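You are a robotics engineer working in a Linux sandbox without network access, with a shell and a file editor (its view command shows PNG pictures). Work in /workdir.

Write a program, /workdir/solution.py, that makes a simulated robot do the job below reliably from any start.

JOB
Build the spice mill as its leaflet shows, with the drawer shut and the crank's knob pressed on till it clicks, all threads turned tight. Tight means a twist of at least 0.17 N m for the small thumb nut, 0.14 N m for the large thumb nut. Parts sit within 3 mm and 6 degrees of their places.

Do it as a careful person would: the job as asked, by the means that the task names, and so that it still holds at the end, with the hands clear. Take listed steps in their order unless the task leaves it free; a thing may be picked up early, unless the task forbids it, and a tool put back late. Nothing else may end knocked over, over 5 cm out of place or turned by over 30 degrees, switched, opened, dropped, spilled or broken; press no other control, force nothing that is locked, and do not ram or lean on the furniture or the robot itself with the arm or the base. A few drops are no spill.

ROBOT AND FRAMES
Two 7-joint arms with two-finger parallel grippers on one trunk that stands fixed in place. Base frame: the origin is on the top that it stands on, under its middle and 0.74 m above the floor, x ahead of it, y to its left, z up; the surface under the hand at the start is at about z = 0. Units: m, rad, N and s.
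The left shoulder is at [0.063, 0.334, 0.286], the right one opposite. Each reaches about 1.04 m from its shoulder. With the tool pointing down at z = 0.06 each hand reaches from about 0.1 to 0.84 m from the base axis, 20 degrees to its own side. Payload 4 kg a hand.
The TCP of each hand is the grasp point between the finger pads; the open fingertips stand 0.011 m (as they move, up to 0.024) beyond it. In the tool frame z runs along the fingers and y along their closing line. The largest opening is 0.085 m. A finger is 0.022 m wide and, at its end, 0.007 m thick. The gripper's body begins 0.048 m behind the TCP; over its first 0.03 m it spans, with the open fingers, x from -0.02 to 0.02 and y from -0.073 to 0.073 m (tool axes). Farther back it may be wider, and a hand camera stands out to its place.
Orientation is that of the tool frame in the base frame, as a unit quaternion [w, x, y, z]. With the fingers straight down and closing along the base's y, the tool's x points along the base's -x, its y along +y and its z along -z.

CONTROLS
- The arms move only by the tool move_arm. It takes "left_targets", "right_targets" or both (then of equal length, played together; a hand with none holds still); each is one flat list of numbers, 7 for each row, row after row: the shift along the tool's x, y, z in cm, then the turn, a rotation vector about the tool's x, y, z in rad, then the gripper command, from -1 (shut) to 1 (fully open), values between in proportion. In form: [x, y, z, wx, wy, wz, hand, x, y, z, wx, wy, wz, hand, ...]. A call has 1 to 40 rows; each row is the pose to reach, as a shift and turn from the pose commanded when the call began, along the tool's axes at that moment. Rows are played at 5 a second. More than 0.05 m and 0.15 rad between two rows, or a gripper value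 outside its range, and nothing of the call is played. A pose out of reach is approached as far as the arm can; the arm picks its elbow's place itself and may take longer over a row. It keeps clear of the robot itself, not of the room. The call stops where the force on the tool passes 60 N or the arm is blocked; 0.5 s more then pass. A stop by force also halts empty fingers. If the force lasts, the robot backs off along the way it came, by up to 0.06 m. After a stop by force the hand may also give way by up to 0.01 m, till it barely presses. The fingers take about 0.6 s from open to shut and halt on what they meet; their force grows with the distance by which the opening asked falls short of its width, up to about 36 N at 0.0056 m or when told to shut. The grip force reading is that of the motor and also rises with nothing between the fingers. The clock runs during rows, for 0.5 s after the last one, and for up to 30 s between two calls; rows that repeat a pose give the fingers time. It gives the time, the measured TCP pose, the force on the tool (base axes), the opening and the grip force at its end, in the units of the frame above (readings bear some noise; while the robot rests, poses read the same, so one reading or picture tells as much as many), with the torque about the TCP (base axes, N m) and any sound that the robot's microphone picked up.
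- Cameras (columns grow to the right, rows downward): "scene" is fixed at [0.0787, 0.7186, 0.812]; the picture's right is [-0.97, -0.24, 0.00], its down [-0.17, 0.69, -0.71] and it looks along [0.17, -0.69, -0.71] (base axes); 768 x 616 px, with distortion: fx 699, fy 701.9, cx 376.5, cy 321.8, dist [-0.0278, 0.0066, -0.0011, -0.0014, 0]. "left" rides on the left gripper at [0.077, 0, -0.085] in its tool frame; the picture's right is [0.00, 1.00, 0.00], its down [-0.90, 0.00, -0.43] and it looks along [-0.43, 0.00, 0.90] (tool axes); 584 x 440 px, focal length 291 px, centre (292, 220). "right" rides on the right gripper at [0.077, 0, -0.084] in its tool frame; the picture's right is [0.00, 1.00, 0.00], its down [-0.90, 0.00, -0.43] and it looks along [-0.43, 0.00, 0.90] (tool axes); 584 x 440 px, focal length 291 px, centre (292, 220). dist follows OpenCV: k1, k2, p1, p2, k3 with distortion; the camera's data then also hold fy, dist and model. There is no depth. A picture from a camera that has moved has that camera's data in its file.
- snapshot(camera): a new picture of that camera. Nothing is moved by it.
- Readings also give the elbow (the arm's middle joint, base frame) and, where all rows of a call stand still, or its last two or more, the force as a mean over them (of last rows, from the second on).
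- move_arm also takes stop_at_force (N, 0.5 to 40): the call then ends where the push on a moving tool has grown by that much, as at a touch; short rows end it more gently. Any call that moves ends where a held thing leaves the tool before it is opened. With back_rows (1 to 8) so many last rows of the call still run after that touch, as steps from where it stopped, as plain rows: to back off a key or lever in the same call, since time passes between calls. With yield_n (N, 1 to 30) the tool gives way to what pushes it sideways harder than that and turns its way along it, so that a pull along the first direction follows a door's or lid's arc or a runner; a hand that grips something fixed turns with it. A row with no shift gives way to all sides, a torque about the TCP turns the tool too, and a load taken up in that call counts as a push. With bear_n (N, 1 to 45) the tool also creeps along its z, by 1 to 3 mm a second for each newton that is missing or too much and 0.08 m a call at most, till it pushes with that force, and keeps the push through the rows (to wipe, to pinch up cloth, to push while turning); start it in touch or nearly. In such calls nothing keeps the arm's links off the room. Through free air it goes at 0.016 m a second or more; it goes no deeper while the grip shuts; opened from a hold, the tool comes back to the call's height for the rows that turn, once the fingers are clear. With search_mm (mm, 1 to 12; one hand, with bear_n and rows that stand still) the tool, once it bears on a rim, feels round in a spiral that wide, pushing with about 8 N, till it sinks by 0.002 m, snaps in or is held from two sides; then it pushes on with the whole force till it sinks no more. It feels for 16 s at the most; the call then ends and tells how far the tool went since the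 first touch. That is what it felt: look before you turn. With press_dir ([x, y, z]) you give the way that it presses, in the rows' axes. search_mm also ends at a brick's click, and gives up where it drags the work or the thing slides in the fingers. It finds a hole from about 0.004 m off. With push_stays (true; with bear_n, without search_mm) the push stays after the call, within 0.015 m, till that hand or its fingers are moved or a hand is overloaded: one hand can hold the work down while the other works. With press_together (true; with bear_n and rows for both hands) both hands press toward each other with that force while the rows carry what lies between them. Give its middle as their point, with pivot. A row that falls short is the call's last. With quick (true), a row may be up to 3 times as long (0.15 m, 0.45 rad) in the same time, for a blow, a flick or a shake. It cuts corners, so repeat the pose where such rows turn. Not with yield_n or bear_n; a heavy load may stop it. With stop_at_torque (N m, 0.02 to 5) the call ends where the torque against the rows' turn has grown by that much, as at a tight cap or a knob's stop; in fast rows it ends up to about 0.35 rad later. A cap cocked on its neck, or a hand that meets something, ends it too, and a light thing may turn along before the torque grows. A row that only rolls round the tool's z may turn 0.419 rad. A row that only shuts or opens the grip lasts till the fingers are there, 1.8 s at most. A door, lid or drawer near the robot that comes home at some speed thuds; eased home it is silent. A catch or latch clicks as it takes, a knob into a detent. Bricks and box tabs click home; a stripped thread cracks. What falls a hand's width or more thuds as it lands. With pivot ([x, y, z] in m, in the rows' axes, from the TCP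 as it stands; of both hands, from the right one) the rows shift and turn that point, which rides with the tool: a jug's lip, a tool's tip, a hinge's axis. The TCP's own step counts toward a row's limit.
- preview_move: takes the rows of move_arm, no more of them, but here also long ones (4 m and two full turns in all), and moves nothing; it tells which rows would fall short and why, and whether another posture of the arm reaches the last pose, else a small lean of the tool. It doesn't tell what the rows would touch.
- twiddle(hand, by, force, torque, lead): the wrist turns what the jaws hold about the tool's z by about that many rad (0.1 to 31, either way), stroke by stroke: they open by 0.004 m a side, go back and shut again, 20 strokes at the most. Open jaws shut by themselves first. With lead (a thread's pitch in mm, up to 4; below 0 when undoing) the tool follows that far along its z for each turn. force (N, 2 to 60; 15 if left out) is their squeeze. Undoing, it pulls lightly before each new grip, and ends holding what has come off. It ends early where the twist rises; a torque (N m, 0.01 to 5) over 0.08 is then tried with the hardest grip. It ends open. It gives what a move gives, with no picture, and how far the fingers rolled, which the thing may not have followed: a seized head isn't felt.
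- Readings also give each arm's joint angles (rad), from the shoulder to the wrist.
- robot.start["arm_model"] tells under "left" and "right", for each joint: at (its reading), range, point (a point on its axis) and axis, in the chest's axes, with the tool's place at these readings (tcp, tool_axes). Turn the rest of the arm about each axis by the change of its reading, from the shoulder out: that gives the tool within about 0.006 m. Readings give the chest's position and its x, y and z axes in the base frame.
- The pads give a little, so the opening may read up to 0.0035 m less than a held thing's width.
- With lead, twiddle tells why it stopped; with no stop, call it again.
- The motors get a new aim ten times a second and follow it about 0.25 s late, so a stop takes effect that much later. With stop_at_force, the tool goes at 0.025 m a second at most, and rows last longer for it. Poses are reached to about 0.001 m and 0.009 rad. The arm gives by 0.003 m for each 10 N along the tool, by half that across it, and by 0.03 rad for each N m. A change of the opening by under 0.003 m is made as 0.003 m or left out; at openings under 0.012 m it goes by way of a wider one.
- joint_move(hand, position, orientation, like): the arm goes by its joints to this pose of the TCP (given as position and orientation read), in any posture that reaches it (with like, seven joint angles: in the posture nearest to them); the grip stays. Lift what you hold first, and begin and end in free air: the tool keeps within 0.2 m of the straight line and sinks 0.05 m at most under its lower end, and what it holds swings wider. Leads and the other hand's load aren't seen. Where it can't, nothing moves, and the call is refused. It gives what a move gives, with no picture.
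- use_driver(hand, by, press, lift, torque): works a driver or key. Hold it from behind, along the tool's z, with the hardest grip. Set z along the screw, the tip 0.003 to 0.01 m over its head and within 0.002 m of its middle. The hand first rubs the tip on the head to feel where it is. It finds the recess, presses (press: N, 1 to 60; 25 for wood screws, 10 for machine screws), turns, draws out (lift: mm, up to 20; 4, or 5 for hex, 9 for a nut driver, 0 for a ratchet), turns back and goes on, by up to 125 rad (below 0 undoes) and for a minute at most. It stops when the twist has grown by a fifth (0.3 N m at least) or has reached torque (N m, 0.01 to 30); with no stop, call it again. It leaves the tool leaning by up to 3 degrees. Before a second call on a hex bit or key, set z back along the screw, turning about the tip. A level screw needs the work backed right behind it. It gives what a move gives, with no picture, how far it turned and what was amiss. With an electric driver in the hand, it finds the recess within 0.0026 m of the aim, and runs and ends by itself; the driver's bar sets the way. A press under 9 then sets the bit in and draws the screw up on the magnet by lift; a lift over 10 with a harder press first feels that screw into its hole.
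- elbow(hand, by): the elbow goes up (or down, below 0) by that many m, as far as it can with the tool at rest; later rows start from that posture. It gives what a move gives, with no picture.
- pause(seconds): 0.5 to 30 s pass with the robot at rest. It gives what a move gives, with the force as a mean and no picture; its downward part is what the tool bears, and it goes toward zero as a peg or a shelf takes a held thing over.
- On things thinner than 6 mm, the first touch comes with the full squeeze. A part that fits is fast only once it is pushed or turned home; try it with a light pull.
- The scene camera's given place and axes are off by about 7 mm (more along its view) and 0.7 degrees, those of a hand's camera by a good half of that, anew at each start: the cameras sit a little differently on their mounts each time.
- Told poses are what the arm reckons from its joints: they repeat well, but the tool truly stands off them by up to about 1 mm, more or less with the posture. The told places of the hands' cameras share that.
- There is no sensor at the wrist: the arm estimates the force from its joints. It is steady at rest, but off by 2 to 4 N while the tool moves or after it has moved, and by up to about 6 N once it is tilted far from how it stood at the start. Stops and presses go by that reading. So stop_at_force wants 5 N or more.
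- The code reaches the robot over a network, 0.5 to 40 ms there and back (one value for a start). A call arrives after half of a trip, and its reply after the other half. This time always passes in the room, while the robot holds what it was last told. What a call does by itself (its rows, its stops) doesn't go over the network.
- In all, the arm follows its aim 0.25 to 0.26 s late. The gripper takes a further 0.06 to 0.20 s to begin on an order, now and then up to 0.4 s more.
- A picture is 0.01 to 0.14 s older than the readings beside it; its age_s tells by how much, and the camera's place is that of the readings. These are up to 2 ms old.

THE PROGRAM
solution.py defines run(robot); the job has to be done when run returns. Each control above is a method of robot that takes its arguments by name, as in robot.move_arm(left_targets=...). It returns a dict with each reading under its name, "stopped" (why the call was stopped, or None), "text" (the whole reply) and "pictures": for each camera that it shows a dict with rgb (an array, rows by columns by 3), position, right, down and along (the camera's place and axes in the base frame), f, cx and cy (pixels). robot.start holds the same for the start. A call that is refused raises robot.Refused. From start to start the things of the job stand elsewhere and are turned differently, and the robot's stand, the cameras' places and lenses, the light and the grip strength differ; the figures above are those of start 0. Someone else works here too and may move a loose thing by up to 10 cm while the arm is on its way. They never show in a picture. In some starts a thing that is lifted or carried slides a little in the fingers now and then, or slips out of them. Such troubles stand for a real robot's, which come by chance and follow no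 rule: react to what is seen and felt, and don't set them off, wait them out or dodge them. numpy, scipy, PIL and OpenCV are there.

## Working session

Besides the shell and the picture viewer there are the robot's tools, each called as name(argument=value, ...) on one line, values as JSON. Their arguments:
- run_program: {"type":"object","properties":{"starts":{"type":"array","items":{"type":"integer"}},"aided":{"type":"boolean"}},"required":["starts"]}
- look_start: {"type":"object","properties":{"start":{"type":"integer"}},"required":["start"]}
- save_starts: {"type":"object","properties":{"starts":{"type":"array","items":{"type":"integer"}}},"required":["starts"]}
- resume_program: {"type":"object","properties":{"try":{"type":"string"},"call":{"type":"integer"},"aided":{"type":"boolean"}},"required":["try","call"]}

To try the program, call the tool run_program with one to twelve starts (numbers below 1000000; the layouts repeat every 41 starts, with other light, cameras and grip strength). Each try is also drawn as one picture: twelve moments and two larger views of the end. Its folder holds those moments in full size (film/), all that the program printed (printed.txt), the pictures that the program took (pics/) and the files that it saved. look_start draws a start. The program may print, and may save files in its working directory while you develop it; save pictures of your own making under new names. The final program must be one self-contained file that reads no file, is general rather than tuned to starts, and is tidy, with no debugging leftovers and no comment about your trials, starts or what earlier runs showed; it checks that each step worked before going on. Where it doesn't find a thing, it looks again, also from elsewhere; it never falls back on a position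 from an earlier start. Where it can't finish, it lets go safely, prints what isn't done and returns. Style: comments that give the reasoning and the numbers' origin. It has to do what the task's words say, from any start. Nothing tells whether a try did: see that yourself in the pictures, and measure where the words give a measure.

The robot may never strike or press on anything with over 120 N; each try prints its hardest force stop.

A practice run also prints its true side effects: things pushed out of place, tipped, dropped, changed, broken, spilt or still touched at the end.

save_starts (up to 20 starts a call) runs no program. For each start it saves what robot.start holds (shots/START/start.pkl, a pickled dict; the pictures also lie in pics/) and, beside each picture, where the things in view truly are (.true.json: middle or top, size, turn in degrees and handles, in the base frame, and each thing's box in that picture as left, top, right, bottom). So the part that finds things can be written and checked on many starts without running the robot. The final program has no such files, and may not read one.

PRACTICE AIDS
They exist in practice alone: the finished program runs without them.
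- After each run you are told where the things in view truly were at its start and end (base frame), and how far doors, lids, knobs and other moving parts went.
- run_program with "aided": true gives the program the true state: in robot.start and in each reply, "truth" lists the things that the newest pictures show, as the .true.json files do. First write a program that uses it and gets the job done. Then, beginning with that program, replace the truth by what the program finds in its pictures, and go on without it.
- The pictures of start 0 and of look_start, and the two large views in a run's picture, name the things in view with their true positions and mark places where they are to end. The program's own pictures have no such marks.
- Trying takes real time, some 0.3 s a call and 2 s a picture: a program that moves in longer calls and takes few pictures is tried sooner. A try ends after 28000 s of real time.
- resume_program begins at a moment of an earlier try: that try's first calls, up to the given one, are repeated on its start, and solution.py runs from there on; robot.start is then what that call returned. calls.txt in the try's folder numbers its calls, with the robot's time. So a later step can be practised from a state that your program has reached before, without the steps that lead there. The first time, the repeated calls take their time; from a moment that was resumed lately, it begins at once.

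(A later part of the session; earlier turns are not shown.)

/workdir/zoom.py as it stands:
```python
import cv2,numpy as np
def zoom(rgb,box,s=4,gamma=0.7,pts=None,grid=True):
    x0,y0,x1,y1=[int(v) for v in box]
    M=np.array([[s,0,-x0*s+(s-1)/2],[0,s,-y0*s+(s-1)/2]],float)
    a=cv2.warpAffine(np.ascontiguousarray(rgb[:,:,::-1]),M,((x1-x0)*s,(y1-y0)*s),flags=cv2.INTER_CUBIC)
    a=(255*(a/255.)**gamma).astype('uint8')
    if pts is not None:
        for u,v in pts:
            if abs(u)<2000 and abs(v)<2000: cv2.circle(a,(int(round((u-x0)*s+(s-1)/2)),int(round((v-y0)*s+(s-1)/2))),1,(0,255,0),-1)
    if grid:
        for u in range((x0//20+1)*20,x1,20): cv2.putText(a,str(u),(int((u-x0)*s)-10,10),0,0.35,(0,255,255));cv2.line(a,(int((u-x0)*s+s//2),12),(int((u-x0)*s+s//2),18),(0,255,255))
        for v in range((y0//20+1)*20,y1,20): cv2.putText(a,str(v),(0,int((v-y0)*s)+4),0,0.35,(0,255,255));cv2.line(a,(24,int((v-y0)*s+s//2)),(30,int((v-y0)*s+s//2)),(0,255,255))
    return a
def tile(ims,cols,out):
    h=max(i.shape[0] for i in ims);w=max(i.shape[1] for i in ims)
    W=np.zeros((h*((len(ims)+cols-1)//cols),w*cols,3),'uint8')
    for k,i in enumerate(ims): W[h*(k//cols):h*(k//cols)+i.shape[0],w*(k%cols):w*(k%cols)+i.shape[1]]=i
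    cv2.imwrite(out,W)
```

```bash
cd /workdir && cat src/10_geometry.py src/20_shapes.py
```

```text
import contextlib
import itertools
from functools import cached_property, lru_cache

import cv2
import numpy as np
from scipy.spatial import ConvexHull
from scipy.spatial.transform import Rotation

PI = np.pi
MM = 0.001
UP = np.array([0.0, 0.0, 1.0])


# ---------------------------------------------------------------- geometry

def vec(*values):
    return np.array(values, float)


def norm(v):
    return np.linalg.norm(v, axis=-1)


def wrap(angle, period=2 * PI):
    """The angle, brought into half a period either side of zero."""
    return (angle + period / 2) % period - period / 2


def spread(reach, step):
    """Evenly spaced values from -reach to reach, zero among them."""
    n = int(round(reach / step))
    return np.arange(-n, n + 1) * step


def headings(n):
    return np.arange(n) * 2 * PI / n


def heading(angle):
    return vec(np.cos(angle), np.sin(angle), 0)


def rot(rotation_vector):
    return cv2.Rodrigues(np.array(rotation_vector, float))[0]


def rot_vector(matrix):
    return Rotation.from_matrix(matrix).as_rotvec()


def rot_y(angle):
    return rot([0, angle, 0])


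def rot_z(angle):
    return rot([0, 0, angle])


class Pose:
    """A rigid placement. `a * b` chains two, `a(points)` maps points into the outer frame."""

    def __init__(self, p=(0, 0, 0), R=None):
        self.p = np.array(p, float)
        self.R = np.eye(3) if R is None else R

    def __mul__(self, other):
        return Pose(self(other.p), self.R @ other.R)

    def __call__(self, points):
        return np.asarray(points, float) @ self.R.T + self.p

    def inverse(self):
        return Pose(-self.R.T @ self.p, self.R.T)

    def shifted(self, by):
        return Pose(self.p + by, self.R)

    def raised(self, by):
        return self.shifted(by * UP)

    def at_height(self, z):
        return self.raised(z - self.p[2])

    def turned(self, rotation_vector, about=None):
        """Turned about an axis of the outer frame through `about` (default: its own origin)."""
        about = self.p if about is None else about
        turn = rot(rotation_vector)
        return Pose(about + turn @ (self.p - about), turn @ self.R)

    def nudged(self, six, about=None):
        """Shifted by the first three numbers and turned by the last three, in outer axes."""
        return self.turned(six[3:6], about).shifted(six[:3])

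    def toward(self, other, share):
        turn = rot(share * rot_vector(self.R.T @ other.R))
        return Pose(self.p + share * (other.p - self.p), self.R @ turn)

    def angle_to(self, other):
        return norm(rot_vector(self.R.T @ other.R))

    @property
    def yaw(self):
        """Heading of the frame, read from its y axis: that stays level under a lean."""
        return np.arctan2(-self.R[0, 1], self.R[1, 1])


def tool_pose(p, yaw, lean=0.0, cant=0.0):
    """Fingers down, the camera looking toward `yaw`.

    `lean` tips the tool about its closing line; above zero the camera goes to the upper side.
    `cant` tips the closing line itself, which only an empty hand can afford.
    """
    return Pose(p, rot_z(yaw) @ rot([cant, 0, 0]) @ rot_y(lean) @ np.diag([-1.0, 1.0, -1.0]))


def lean_of(tool):
    return np.arctan2(tool.R[2, 0], -tool.R[2, 2])


def angles_of(tool):
    return vec(tool.yaw, lean_of(tool), np.arcsin(tool.R[2, 1]))


def tilt_of(tool):
    return np.arccos(min(1, -tool.R[2, 2]))


# ---------------------------------------------------------------- shapes
# The helpers below take millimetres and give metres. Sizes were measured on the parts with the
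# hand camera and the jaws; a part's origin is the middle of its underside, on its axis.

def circle(radius, z, x=0, y=0, n=40):
    a = headings(n)
    return np.c_[x + radius * np.cos(a), y + radius * np.sin(a), np.full(n, z)] * MM


def lathe(*profile, x=0, y=0):
    """Corners of a convex turned body, from (radius, height) pairs."""
    return np.vstack([circle(radius, z, x, y) for radius, z in profile])


def box(xs, ys, zs):
    return np.array(list(itertools.product(xs, ys, zs))) * MM


def bevelled_box(xs, ys, zs, bevel=1.3):
    inset = [(a + bevel, b - bevel) for a, b in (xs, ys, zs)]
    return np.vstack([box(xs, inset[1], inset[2]), box(inset[0], ys, inset[2]),
                      box(inset[0], inset[1], zs)])


def plate(stations, height):
    """Corners of a flat plate, from (x, half width) pairs."""
    return np.vstack([box([x], (-half, half), (0, height)) for x, half in stations])


def rectangle(xs, ys, z):
    return box(xs, ys, [z])[[0, 1, 3, 2]]


def square(half, z):
    return rectangle((-half, half), (-half, half), z)


class Solid:
    """A convex body with one finish."""

    def __init__(self, points, finish=''):
        self.points, self.finish = points, finish

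    @cached_property
    def planes(self):
        return np.unique(ConvexHull(self.points).equations.round(6), axis=0)

    def hides(self, eye, points, skin):
        """Which points have this body, grown by `skin`, between them and the eye."""
        normals = self.planes[:, :3]
        outside = normals @ eye + self.planes[:, 3] - skin
        rate = (points - eye) @ normals.T
        crossing = -outside / np.where(np.abs(rate) < 1e-12, 1e-12, rate)
        enters = np.where(rate < 0, crossing, 0).max(1)
        leaves = np.where(rate < 0, 1, crossing).min(1)
        return enters < np.minimum(leaves, 1)


class Shape:
    """Convex bodies, and the rims on them that show as edges although they are no silhouette."""

    def __init__(self, solids, rims=()):
        self.solids, self.rims = solids, list(rims)
        self.points = np.vstack([solid.points for solid in solids])
        self.middle = (self.points.min(0) + self.points.max(0)) / 2
        self.radius = norm(self.points - self.middle).max()
        self.height = self.points[:, 2].max()

    @cached_property
    def filling(self):
        """Its corners, and points some 6 mm apart all through it."""
        ends = zip(self.points.min(0), self.points.max(0))
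        grid = np.array(list(itertools.product(*(np.linspace(a, b, int((b - a) / 0.006) + 2) for a, b in ends))))
        inside = [(grid @ s.planes[:, :3].T + s.planes[:, 3]).max(1) < MM for s in self.solids]
        return np.vstack([self.points, grid[np.any(inside, axis=0)]])


class Hold:
    """A way to take a standing part, in its frame and in millimetres.

    width: between the jaws. floor: how low the fingertips may go. at: where the jaws' middle is.
    sides: the yaws at which the tool may stand (None: any). spare: the jaws' play on each side.
    cost: how much worse it is than the best. rough: it is only good for putting the part aside.
    """

    def __init__(self, width, floor, at=(0, 0, 0), sides=None, spare=6, cost=0.0, rough=False):
        self.width, self.floor, self.at, self.sides = width * MM, floor * MM, vec(*at) * MM, sides
        self.opening, self.cost, self.rough = min(width + 2 * spare, 85) * MM, cost + rough, rough
        self.least = max(0.4 * width, width - (15 if rough else 3.5)) * MM     # the gap with it held


class Kind(Shape):
    """A kind of part.

    turns: in how many yaws it is the same (0: in all). reversible: it has no upside.
    tilts: the angles at which it can rest, the one in which it is laid out first.
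    waist: where along its axis to take it when it lies, and its width there (mm).
    """

    def __init__(self, name, solids, rims, holds, count=1, turns=0, reversible=False,
                 tilts=(0,), waist=None):
        super().__init__(solids, rims)
        self.name, self.holds, self.count, self.turns = name, holds, count, turns
        self.reversible, self.tilts = reversible, tilts
        self.waist = waist and Hold(waist[1], 1.5, (0, 0, waist[0]), rough=bool(turns))

    def resting(self, tilt):
        """Its pose on a level top, with its middle over the origin."""
        R = rot_y(tilt)
        return Pose(-np.r_[(R @ self.middle)[:2], (self.points @ R[2]).min()], R)


def tube(name, finish, radius, bore, height, floor, count=1):
    return Kind(name, [Solid(lathe((radius, 0), (radius, height)), finish)],
                [circle(bore, height), circle(bore, 0)], [Hold(2 * radius, floor)], count,
                reversible=True, tilts=(0, PI / 2), waist=(0.7 * height, 2 * radius))


def thumb_nut(name, radius, boss, bore, count):
    return Kind(name, [Solid(lathe((radius, 4.2), (radius, 14)), 'brass'),
                       Solid(lathe((boss, 0), (boss, 4.2)), 'brass')],
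                [circle(bore, 14), circle(bore, 0)], [Hold(2 * radius, 3.5)], count,
                tilts=(0, PI / 2, PI), waist=(9, 2 * radius))


LOWER_BURR = tube('lower burr', 'steel', 22.5, 4.4, 14, 1.5)
BUSH = tube('copper bush', 'copper', 9, 4.4, 10, 1.5)
PILLAR = tube('pillar', 'steel', 9, 3.4, 36.5, 17, count=2)
RING = tube('burr ring', 'green', 29, 24, 36, 17)
WASHER = tube('washer', 'red', 11, 3.4, 8, 1.5, count=2)
COLLAR = tube('collar', 'steel', 13, 4.4, 8, 1.5)
SMALL_NUT = thumb_nut('small thumb nut', 11.7, 7.5, 3.3, 2)
LARGE_NUT = thumb_nut('large thumb nut', 16.7, 9.5, 4.3, 1)
# Fallen over, the upper burr rests on its disc and its square, 10 degrees past level.
UPPER_BURR = Kind(
    'upper burr',
    [Solid(lathe((22.5, 0), (22.5, 16)), 'steel'), Solid(lathe((10, 16), (10, 85)), 'steel'),
     Solid(box((-7, 7), (-7, 7), (85, 102)), 'steel')],
    [circle(4.4, 102), square(7, 102)],
    [Hold(14, 86.5, sides=headings(4)), Hold(20, 64, rough=True)],
    turns=4, tilts=(0, np.radians(100)), waist=(55, 20))
HOPPER = Kind(
    'hopper',
    [Solid(lathe((18, 8.3), (40, 39), (40, 45)), 'brass'),
     Solid(plate([(-90, 9), (-22, 27), (22, 27), (90, 9)], 8.3), 'black')],
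    [circle(37, 45), circle(3.5, 8.3, x=78), circle(3.5, 8.3, x=-78)], [Hold(80, 28)], turns=2)
LID = Kind(
    'lid',
    [Solid(lathe((42, 5.5), (42, 10)), 'wood'), Solid(lathe((17, 10), (17, 22)), 'wood'),
     Solid(lathe((35, 0), (35, 5.5)), 'wood')],
    [circle(10.8, 22)], [Hold(34, 11.5)])
CRANK = Kind(
    'crank',
    [Solid(plate([(-12.8, 7), (-5, 13.5), (3, 13.5), (89.7, 7.9), (94, 3.8)], 7.7), 'black'),
     Solid(lathe((13.5, 7.7), (13.5, 15.6)), 'black'),
     Solid(lathe((3.7, 7.7), (3.7, 26.5), (2.7, 27.5), x=85), 'steel')],
    [square(7.5, 15.6)], [Hold(27, 1.5, sides=headings(2)), Hold(27, 9.2, cost=0.8)], turns=1)
# The drawer's x runs from its knob to its back, so that in the mill it has the mill's yaw. It is
# held across its width, or by its front above the knob, which lets the tool lean sideways.
DRAWER = Kind(
    'drawer',
    [Solid(box((-24, 46), (-27.5, 27.5), (0, 34)), 'wood'),
     Solid(box((-30, -24), (-27.7, 27.7), (0, 38.5)), 'wood'),
     Solid(lathe((8, -46), (8, -37))[:, [2, 0, 1]] + 21 * MM * UP, 'brass')],
    [rectangle((-24, 42.4), (-23.9, 23.9), 34)],
    [Hold(55.4, 18, (-22, 0, 0), headings(2)),
     Hold(6, 30, (-27, 0, 0), headings(2) + PI / 2, spare=4, cost=0.5),
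     Hold(3.6, 23, (44.2, 0, 0), headings(2) + PI / 2, spare=5, rough=True)]
    + [Hold(3.6, 23, (5, y, 0), headings(2), spare=5, rough=True) for y in (-25.7, 25.7)],
    turns=1)
DRAWER_KNOB = Shape(DRAWER.solids[2:])     # all that shows of it when it is shut
KNOB = Kind(
    'knob', [Solid(lathe((8.9, 0), (12.8, 12.6), (12.6, 28.6), (8.7, 34)), 'walnut')],
    [circle(3.8, 0)], [Hold(25.6, 14)], tilts=(PI / 2, 0, PI), waist=(20.5, 25.6))

# Large and distinct parts come first: they are found first and can't be taken for small ones.
KINDS = [HOPPER, DRAWER, LID, RING, CRANK, UPPER_BURR, LOWER_BURR, LARGE_NUT, KNOB, WASHER,
         SMALL_NUT, BUSH, PILLAR, COLLAR]

# The mill's frame lies on the table under the centre rod; its drawer opens toward -x.
STUD_Y, ROD_TOP, STUD_TOP, DECK = 78 * MM, 202.7 * MM, 129.6 * MM, 66 * MM
MILL = Shape(
    [Solid(bevelled_box((-43.8, 43.8), (-93.8, 93.8), (54.3, 66.3)), 'walnut'),
     Solid(bevelled_box((-49.7, 49.7), (-111.7, 111.7), (0, 12.5)), 'walnut'),
     Solid(box((-40, 40), (-90, 90), (12.5, 54.3)), 'walnut'),
     Solid(lathe((4, 66.3), (4, 201.5), (3, 202.7)))]
    + [Solid(lathe((3, 66.3), (3, 128.5), (2, 129.6), y=y)) for y in (-78, 78)])
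# An A3 card that leans back by 30 degrees behind the mill; its frame is under its lower edge.
LEAFLET = Shape([Solid(np.vstack([box((0, 1), (-210, 210), [3]),
                                  box((149, 150), (-210, 210), [261])]), 'paper')])
# The edge of the kitchen counter's top, which runs along the table's right side.
COUNTER_EDGE = Shape([Solid(box((-200, 250), (-1, 0), (130, 170)))])

# The light side faces of the wide open pads, in the tool frame: a mark for the hand camera.
PAD_SIDES = Shape([Solid(box((10.9, 11), ys, (-25.1, 9))) for ys in ((44.3, 49.4), (-49.4, -44.3))])
PAD_HALF = 11 * MM      # half a pad's width


def fingertip(gap):
    """How far the fingertips reach beyond the TCP: they swing on 57 mm links."""
    return 11 * MM + np.sqrt((57.15 * MM) ** 2 - (gap / 2 - 5 * MM) ** 2) - 43.6 * MM


def loft(near, far):
    """Points on a block with two rectangular ends, each (x range, y range, z), 6 mm apart."""
    a, b = (rectangle(*end)[:, None] for end in (near, far))
    rings = a + (b - a) * np.linspace(0, 1, int(norm(b - a).max() / 0.006) + 2)[:, None]
    share = np.linspace(0, 1, int(norm(a - np.roll(a, 1, 0)).max() / 0.006) + 2)[:, None]
    sides = rings[:, :, None] + (np.roll(rings, 1, 0) - rings)[:, :, None] * share
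    ends = sides[0, [0, -1], :, None] * share + sides[2, [0, -1], ::-1, None] * (1 - share)
    return np.vstack([sides.reshape(-1, 3), ends.reshape(-1, 3)])


class Gripper:
    """The hand at one opening, in the tool frame."""

    def __init__(self, gap):
        y, tip = gap / 2 / MM, fingertip(gap) / MM
        pad, wide = (-11, 11), (-19.5, 19.5)
        finger = [loft((pad, (y, y + 7), tip), (pad, (y, y + 7), tip - 38)),
                  loft((pad, (y + 7, y + 12.5), tip - 8), (pad, (y + 7, y + 12.5), tip - 40))]
        links = [loft((wide, (y + 1, y + 13), tip - 38), (wide, (7, 19), -65)),
                 loft(((-16, 16), (y + 10, y + 32), tip - 44), (wide, (30, 64 + y / 4), -62)),
                 loft((wide, (30, 64 + y / 4), -62), (wide, (30, 64 + y / 4), -85))]
        body = [loft(((-15, 15), (-25, 25), -48), ((-15, 15), (-40, 40), -102)),
                loft(((-56, -31), (-16, 16), -83), ((-56, -31), (-16, 16), -125)),    # cable box
                loft(((80, 95), (-15, 15), -83), ((64, 103), (-15, 15), -102)),       # camera
                loft(((64, 103), (-15, 15), -102), ((38, 78), (-15, 15), -127)),      # its stalk
                loft(((36, 86), (-46, 46), -144), ((36, 86), (-46, 46), -168))]       # vision bar
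        body += [circle(radius, -102, n=32) for radius in (23, 31)]
        body += [circle(39, -h, n=32) for h in range(102, 260, 8)]
        body += [circle(55, -h, n=32) for h in range(260, 360, 12)]                   # wrist
        finger, links = ([p * (1, side, 1) for p in pieces for side in (1, -1)]
                         for pieces in (finger, links))
        self.pieces = finger + links
        self.fingers, self.body = np.vstack(finger), np.vstack(links + body)
        self.points = np.vstack([self.fingers, self.body])


@lru_cache(maxsize=None)
def gripper_at(millimetres):
    return Gripper(millimetres * MM)


def gripper(gap):
    return gripper_at(round(gap / MM))
```

```bash
cd /workdir && cat dev/hooks.py dev/x2.py lib.py build.py sub.py; cat L LL LQ; ls runs | tail -20; ls dev
```

```text
# ================================================================ DEV HOOKS (not part of the final program)
import pickle as _pk, time as _tm, traceback as _tb, base64 as _b64, zlib as _zl
np.set_printoptions(suppress=True, linewidth=250, precision=3)
_LOG = open('log.txt', 'w')
_N = {'call': 0, 'pic': 0, 'job': None}
def _log(*a):
    print(*a, file=_LOG, flush=True)
def _mm(v): return np.round(np.asarray(v) * 1e3, 1).tolist()
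def _ps(P): return 'None' if P is None else f'{_mm(P.p)} yaw {P.yaw:.3f} up {np.round(P.R[:, 2], 3).tolist()}'
def _tool(P): return f'{_mm(P.p)} yaw {P.yaw:.3f} lean {lean_of(P):.3f}'
def _plain(P): return None if P is None else (P.p.tolist(), P.R.tolist())
def _unplain(d): return None if d is None else Pose(d[0], np.array(d[1]))
def _state(J):
    S = J.scene
    return dict(camera={k: (v.tolist() if hasattr(v, 'tolist') else v) for k, v in S.camera.__dict__.items()},
                mill=S.mill and _plain(S.mill.pose), leaflet=S.leaflet and _plain(S.leaflet.pose), counter=S.counter and float(S.counter),
                parts=[dict(pose=_plain(p.pose), state=p.state, fell=p.fell) for p in S.parts],
                strays=[s.tolist() for s in S.strays], seated={SEATS.index(s): S.parts.index(p) for s, p in J.seated.items()},
                finished=[SEATS.index(s) for s in J.finished], held=_plain(J.held), call=_N['call'], opening=J.arm.opening,
                part=J.move and S.parts.index(J.move.part))
def _restore(J, d):
    S = J.scene
    S.camera.__dict__.update({k: np.array(v) if isinstance(v, list) else v for k, v in d['camera'].items()})
    S.mill = d['mill'] and Thing(MILL, _unplain(d['mill'])); S.leaflet = d['leaflet'] and Thing(LEAFLET, _unplain(d['leaflet'])); S.counter = d['counter']
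    for p, e in zip(S.parts, d['parts']): p.pose, p.state, p.fell = _unplain(e['pose']), e['state'], e['fell']
    S.strays = [np.array(s) for s in d['strays']]
    J.seated = {SEATS[i]: S.parts[j] for i, j in d['seated'].items()}; J.finished = [SEATS[i] for i in d['finished']]
    if hasattr(J, 'arm'): J.arm.opening = d['opening']
    _N['call'] = d['call']

_call = Arm.call
def _logged_call(self, control, **a):
    if control == 'twiddle' and DEV.get('no_twiddle'):
        _log('   (twiddle skipped)'); return 'torque asked for'
    want = None
    if control == 'move_arm':
        r = np.reshape(a['right_targets'], (-1, 7)); want = self.aim * Pose(r[-1, :3] / 100, rot(r[-1, 3:6]))
    before = self.reply
    try:
        return _call(self, control, **a)
    finally:
        R = self.reply
        if R is before:
            _log('   REFUSED', control, {k: v for k, v in a.items() if k != 'right_targets'})
        else:
            _N['call'] += 1
            opts = {k: (np.round(v, 2).tolist() if k != 'hand' else v) for k, v in a.items() if k not in ('right_targets', 'position', 'orientation', 'camera')}
            err = f' n{len(r)} err {_mm(self.pose.p - want.p)} {self.pose.angle_to(want):.3f}' if want else ''
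            txt = (R['stopped'] or '')[:150] if R['stopped'] else ''
            txt = 'TOUCH ' + txt[:18] if 'as much as was asked' in txt else txt
            if 'search_mm' in a or control == 'twiddle' or 'bear_n' in a: txt += ' || ' + ' '.join(l for l in R['text'].split('\n') if not l.startswith(('left_', 'right_', 'chest', 'clock')))[:400]
            _log(f"  {_N['call']} t{R['clock']:.1f} {control} {opts or ''} {_tool(self.pose)}{err} F{np.round(R['right_contact_force'], 1).tolist()} g{R['right_finger_gap'] * 1e3:.1f} q{np.round(R['right_joint angles'], 1).tolist()}", R.get('heard') or '', txt)
Arm.call = _logged_call
def _picture(self):
    R = self.robot.snapshot(camera='right'); _N['call'] += 1
    pic = dict(R['pictures']['right']); pic['rgb'] = cv2.imencode('.png', pic['rgb'])[1].tobytes()
    _pk.dump(dict(pic=pic, gap=self.gap, state=_state(_N['job']), truth=R.get('truth')), open(f"p{_N['call']:03d}.pkl", 'wb'))
    _log(f"  {_N['call']} PIC")
    return R['pictures']['right']
Arm.picture = _picture

def _wrap(cls, name, before=None, after=None):
    f = getattr(cls, name)
    def g(self, *a, **k):
        if before: _log(before(self, *a, **k))
        t = _tm.process_time(); r = f(self, *a, **k); t = _tm.process_time() - t
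        if after: _log(after(self, r, *a, **k), f'({t:.1f}s)' if t > 3 else '')
        return r
    setattr(cls, name, g)
def _loc(S, P): return 'None' if P is None else _ps(S.mill.pose.inverse() * P)
_wrap(Scene, 'find_mill', after=lambda s, r, v: f'find_mill {r} {s.mill and _ps(s.mill.pose)}')
_wrap(Scene, 'calibrate', after=lambda s, r, v: f'calibrate {r} {_ps(s.mill.pose)} fix {_mm(s.camera.fix)}')
_wrap(Scene, 'find_room', after=lambda s, r, v: f'find_room {r} {s.leaflet and _ps(s.leaflet.pose)} {s.counter}')
_wrap(Scene, 'search', after=lambda s, r, p, v, z, floor=0: f'search {p.kind.name} floor {floor:.3f} q {r[0]:.2f} {_ps(r[1])}')
_wrap(Scene, 'refit', after=lambda s, r, p, v: f'refit {p.kind.name} q {r[0]:.2f} moved {r[1] and _mm(r[1].p - p.pose.p)} {r[1] and round(r[1].angle_to(p.pose), 3)}')
_wrap(Scene, 'along_seat', after=lambda s, r, p, seat, *v: f'along_seat {p.kind.name} q {r[0]:.2f} off {_mm(r[1].p - seat.pose(s).p)} yaw {wrap(r[1].yaw - seat.pose(s).yaw, 2 * PI / (p.kind.turns or 1e9)):.3f}')
_wrap(Job, 'carry_out', before=lambda j, m: f'MOVE {m.part.kind.name} {"seat" if m.seat else "ASIDE"} cost {m.cost:.2f} hold {m.grasp.hold.width * 1e3:.1f} from {_tool(m.grasp.tool)} to {_tool(m.tool)}')
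_wrap(Job, 'note', before=lambda j, m: f'MISHAP {type(m).__name__}: {str(m)[:200]}')
_wrap(Job, 'hunt', before=lambda j, p, *a: f'HUNT {p.kind.name} {_ps(p.pose)}')
_wrap(Job, 'take_aim', after=lambda j, r, *a: f'take_aim shift {_mm(r)} slid {_mm(j.arm.pose.R @ (j.held.p - j.move.grasp.held.p))} turn {np.round(j.arm.pose.R @ rot_vector(j.held.R @ j.move.grasp.held.R.T), 3).tolist()}')
_wrap(Job, 'let_go', before=lambda j: f'let_go {j.held and _loc(j.scene, j.arm.pose * j.held)}')

_persist = Job.persist
def _logged_persist(self, step, seat):
    if seat in self.finished or step.__name__ == 'place' and seat in self.seated: return
    if SEATS.index(seat) >= DEV.get('stop', 99): raise Trouble('dev stop')
    if step.__name__ == 'place' or isinstance(seat, (DrawerSeat, KnobSeat, NutSeat)):
        _log(f"==== {SEATS.index(seat)} {step.__name__} {seat.kind.name} call {_N['call']} t {self.arm.reply['clock']:.0f}")
        _pk.dump(_state(self), open(f"c{_N['call']:03d}.pkl", 'wb'))
    return _persist(self, step, seat)
Job.persist = _logged_persist
_init = Job.__init__
def _logged_init(self, robot):
    _init(self, robot); _N['job'] = self
    if DEV.get('resume'):
        _restore(self, _pk.loads(_zl.decompress(_b64.b64decode(DEV['resume'])))); self.look_round = lambda: None
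Job.__init__ = _logged_init
_run = run
def run(robot):
    try:
        _run(robot)
    except Exception:
        _log(_tb.format_exc()); print('CRASH', _tb.format_exc()[-300:])
    J = _N['job']; text = open('log.txt').read()
    _log('END', J.arm.reply['clock']); print('t', round(J.arm.reply['clock']), 'mishaps', text.count('MISHAP'), 'hunts', text.count('HUNT'), 'aside', text.count('ASIDE'))
_wrap(Job, 'sight_crank', after=lambda j, r, seat: f'sight_crank {_loc(j.scene, next(p for p in j.scene.parts if p.kind is CRANK).pose)}')
_wrap(Arm, 'stir', before=lambda a, t: 'STIR')

def run(robot):
    J = Job(robot); arm = J.arm; arm.opening = 0; S = J.scene
    base = tool_pose((.3950, -.3078, .1923), 1.568)
    def down(t):
        arm.move([t.raised(.012)]); arm.aim = arm.pose
        arm.follow([t.raised(h * MM) for h in np.arange(11, -1.5, -1)], stop_at_force=7)
        _log('DOWN', round(t.yaw, 2), _mm(arm.pose.p - base.p))
    def stir(r, tilt, force, twist=0, turns=2):
        a0 = tool_pose(arm.pose.p, arm.pose.yaw); arm.aim = arm.pose
        poses = [a0.turned(np.cross(heading(t), UP) * tilt + twist * np.sin(t / 2) * UP).shifted(r * heading(t)) for t in np.arange(1, 8 * turns + 1) * PI / 4] + [a0]
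        arm.follow(poses, bear_n=force)
    down(base)
    for turn in (0.15, 0.3, 0.5, 0.8, -0.3, -0.8, -1.57):
        down(base.turned(turn * UP))
    down(base)
    stir(0, 0, 7, twist=0.3); _log('twisted', _mm(arm.pose.p - base.p))
    down(base)
    for f in (7, 14, 22, 32):
        arm.bear(-UP, f); _log('BEAR', f, _mm(arm.pose.p - base.p))
    down(base)
    arm.move([base.raised(0.1)]); J.look()
    arm.move([tool_pose(base.raised(0.1).p, base.yaw, -0.0)]); 
import glob,pickle,json,time,sys
for f in sorted(glob.glob('/workdir/src/*.py')): exec(compile(open(f).read(),f,'exec'))
from zoom import zoom,tile
np.set_printoptions(suppress=True,linewidth=220,precision=3)
def pics(d,pat='[sm][0-9]'): return {f.split('/')[-1][:-4]:pickle.load(open(f,'rb')) for f in sorted(glob.glob(f'{d}/{pat}.pkl'))}
TN={'mill drawer':DRAWER,'lower burr':LOWER_BURR,'copper bush':BUSH,'upper burr':UPPER_BURR,'green burr ring':RING,'hopper':HOPPER,'pillar':PILLAR,'red fibre washer':WASHER,'hopper lid':LID,'crank':CRANK,'steel collar':COLLAR,'small thumb nut':SMALL_NUT,'large thumb nut':LARGE_NUT,'crank knob':KNOB}
def truth(start):
    out=[]
    for f in glob.glob(f'/workdir/shots/{start%41}/pics/*.true.json'):
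        for t in json.load(open(f))['things']:
            if t['name'] in TN and not any(u['name']==t['name'] and u['centre']==t['centre'] for u in out): out.append(t)
    res=[]
    for t in out:
        k=TN[t['name']];yaw=np.radians(t['yaw'])+(PI/2 if k is DRAWER else 0)
        R=rot_z(yaw)
        if k is KNOB: R=R@rot_y(PI/2)
        p=vec(*t['centre'])-R@k.middle
        if k is not KNOB: p[2]=0
        res.append(Thing(k,Pose(p,R)))
    return res
def draw(view,things,screens=(),s=2,box=None,gamma=.7):
    pts=[view.outline(t.shape,t.pose,[u for u in screens if u is not t]).pixels for t in things]
    pts=np.vstack(pts)
    if box is None: box=(0,0,584,440)
    if box=='auto': box=(*(pts.min(0)-12),*(pts.max(0)+12))
    if s is None: s=max(1,int(420/max(box[2]-box[0],box[3]-box[1])))
    rgb=view.rgb.copy();rgb[view.open==0]=rgb[view.open==0]*0.7+(0,0,40)
    return zoom(rgb,box,s,gamma,pts,grid=False)
def mkview(p,cam,gap=None):
    V=View(p,cam,p.get('gap',0.085) if gap is None else gap);V.rgb=p['rgb'];return V
CAL=pickle.load(open('/workdir/cal.pkl','rb'))
def tabletint(V):
    G=level_shifts(.2,.01)*(1,1.5,0)+(.3,-.1,0);px=V.project(G);px=px[look_up(V.open,px)>0]
    return np.median(look_up(tint(V.smooth),px),0)
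def setup(s,pat='s[0-9]'):
    c=CAL[s];cam=Camera();cam.fix=c[:6];cam.slack=2
    Vs=[mkview(p,cam,0.085) for p in pics(f'/workdir/runs/005_start{s}',pat).values()];cam.table=tabletint(Vs[0])
    return cam,Vs,Thing(MILL,Pose((c[6],c[7],0),rot_z(c[8])))
def compare(S,s):
    T=truth(s);out=[]
    for p in S.parts:
        c=[t for t in T if t.shape is p.kind]
        if p.pose is None: out.append(f'{p.kind.name} MISSING q={getattr(p,"quality",0):.2f}');continue
        if not c: out.append(f'{p.kind.name}:{getattr(p,"quality",0):.2f} ?');continue
        t=min(c,key=lambda t:norm(t.middle-p.middle));e=norm((t.middle-p.middle)[:2])*1e3
        tu=p.kind.turns or (1 if p.kind is KNOB else 0);ye=np.degrees(wrap(t.pose.yaw-p.pose.yaw,2*PI/tu)) if tu else 0
        out.append(f'{p.kind.name[:9]}:{getattr(p,"quality",0):.2f}'+(f' **{e:.1f}mm {ye:.0f}deg' if e>1.6 or abs(ye)>3 else ''))
    return ' | '.join(out)
def load(s,pat='s[0-6]'):
    S=Scene();c,m,l,S.counter=pickle.load(open(f'/workdir/v/room{s}.pkl','rb'));S.camera.__dict__.update(c)
    S.mill=Thing(MILL,Pose(m['p'],m['R']));S.leaflet=Thing(LEAFLET,Pose(l['p'],l['R']))
    return S,[mkview(p,S.camera,0.085) for p in pics(f'/workdir/runs/005_start{s}',pat).values()]
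def _un(d): return None if d is None else Pose(d[0],np.array(d[1]))
def scene_from(d):
    S=Scene();S.camera.__dict__.update({k:np.array(v) if isinstance(v,list) else v for k,v in d['camera'].items()})
    S.mill=d['mill'] and Thing(MILL,_un(d['mill']));S.leaflet=d['leaflet'] and Thing(LEAFLET,_un(d['leaflet']));S.counter=d['counter']
    for p,e in zip(S.parts,d['parts']): p.pose,p.state,p.fell=_un(e['pose']),e['state'],e['fell']
    S.strays=[np.array(s) for s in d['strays']];S.d=d;return S
def shot(run,n,S=None):
    """(scene, view) of picture n in a run folder"""
    d=pickle.load(open(f'/workdir/runs/{run}/p{n:03d}.pkl','rb'));p=dict(d['pic']);p['rgb']=cv2.imdecode(np.frombuffer(p['rgb'],'u1'),1)
    S=S or scene_from(d['state']);V=mkview(p,S.camera,d['gap']);V.truth=d['truth'];V.held=_un(d['state']['held']);return S,V
def part_of(S,name,i=0): return [p for p in S.parts if p.kind.name.startswith(name)][i]
def save(name,im):
    from PIL import Image
    (im if hasattr(im,'save') else Image.fromarray(np.asarray(im).astype('u1'))).save('/workdir/v/'+name)
"""build.py [final] [key=value ...] ; resume=runs/xxx/cNNN.pkl"""
import sys,glob,base64,zlib
src=''.join(open(f).read() for f in sorted(glob.glob('/workdir/src/*.py')))
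if 'final' not in sys.argv:
    dev={}
    for a in sys.argv[1:]:
        k,v=a.split('=');dev[k]=base64.b64encode(zlib.compress(open(v,'rb').read())).decode() if k=='resume' else v if k=='extra' else eval(v)
    src+=f'\nDEV = {dev!r}\n'+open('/workdir/dev/hooks.py').read()
    if 'extra' in dev: src+=open(dev['extra']).read()
compile(src,'solution.py','exec');open('/workdir/solution.py','w').write(src)
def sub(f,*pairs):
    f='/workdir/src/'+f;s=open(f).read()
    for a,b in pairs:
        assert s.count(a)==1,(f,s.count(a),a)
        s=s.replace(a,b,1)
    open(f,'w').write(s)
#!/bin/bash
# L run [from-pattern] : brief log (no calls)
grep -v '^  [0-9]* t\|PIC$' /workdir/runs/$1/log.txt | sed -n "/${2:-====}/,\$p" | cut -c1-${3:-170}
grep -h 'TOUCH\|stopped\|REFUSED' /dev/null
#!/bin/bash
# LL run from to : compact call log
sed -n "/$2/,/$3/p" /workdir/runs/$1/log.txt | sed "s/ move_arm//; s/{'stop_at_force': \([0-9]*\)}/S\1/; s/ q\[[^]]*\]//; s/{'hand': 'right', 'like'[^}]*}//; s/, /,/g; s/TOUCH stopped in row/TOUCH/" | cut -c1-${4:-170}
#!/bin/bash
# LQ run from to width: calls with joint angles
sed -n "/$2/,/$3/p" /workdir/runs/$1/log.txt | sed "s/ move_arm//; s/{'stop_at_force': \([0-9]*\)}/S\1/; s/{'hand': 'right', 'like'[^}]*}//; s/{'hand': 'right', 'by'[^}]*}//; s/, /,/g; s/'press_dir[^]]*\]//; s/|| right joints.*//" | cut -c1-${4:-200}
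013_start82
014_start0
014_start5
014_start7
015_start5
016_start0
016_start5
016_start7
017_start5
017_start7
018_start5
018_start7
019_start5
019_start7
020_start7
021_start7
022_start16
022_start17
022_start22
022_start7
arm0.py
base.py
base2.py
e1.py
e2.py
e3.py
e4.py
e5.py
e6.py
fit0.py
hooks.py
kin.py
src_c5
x1.py
x2.py
```

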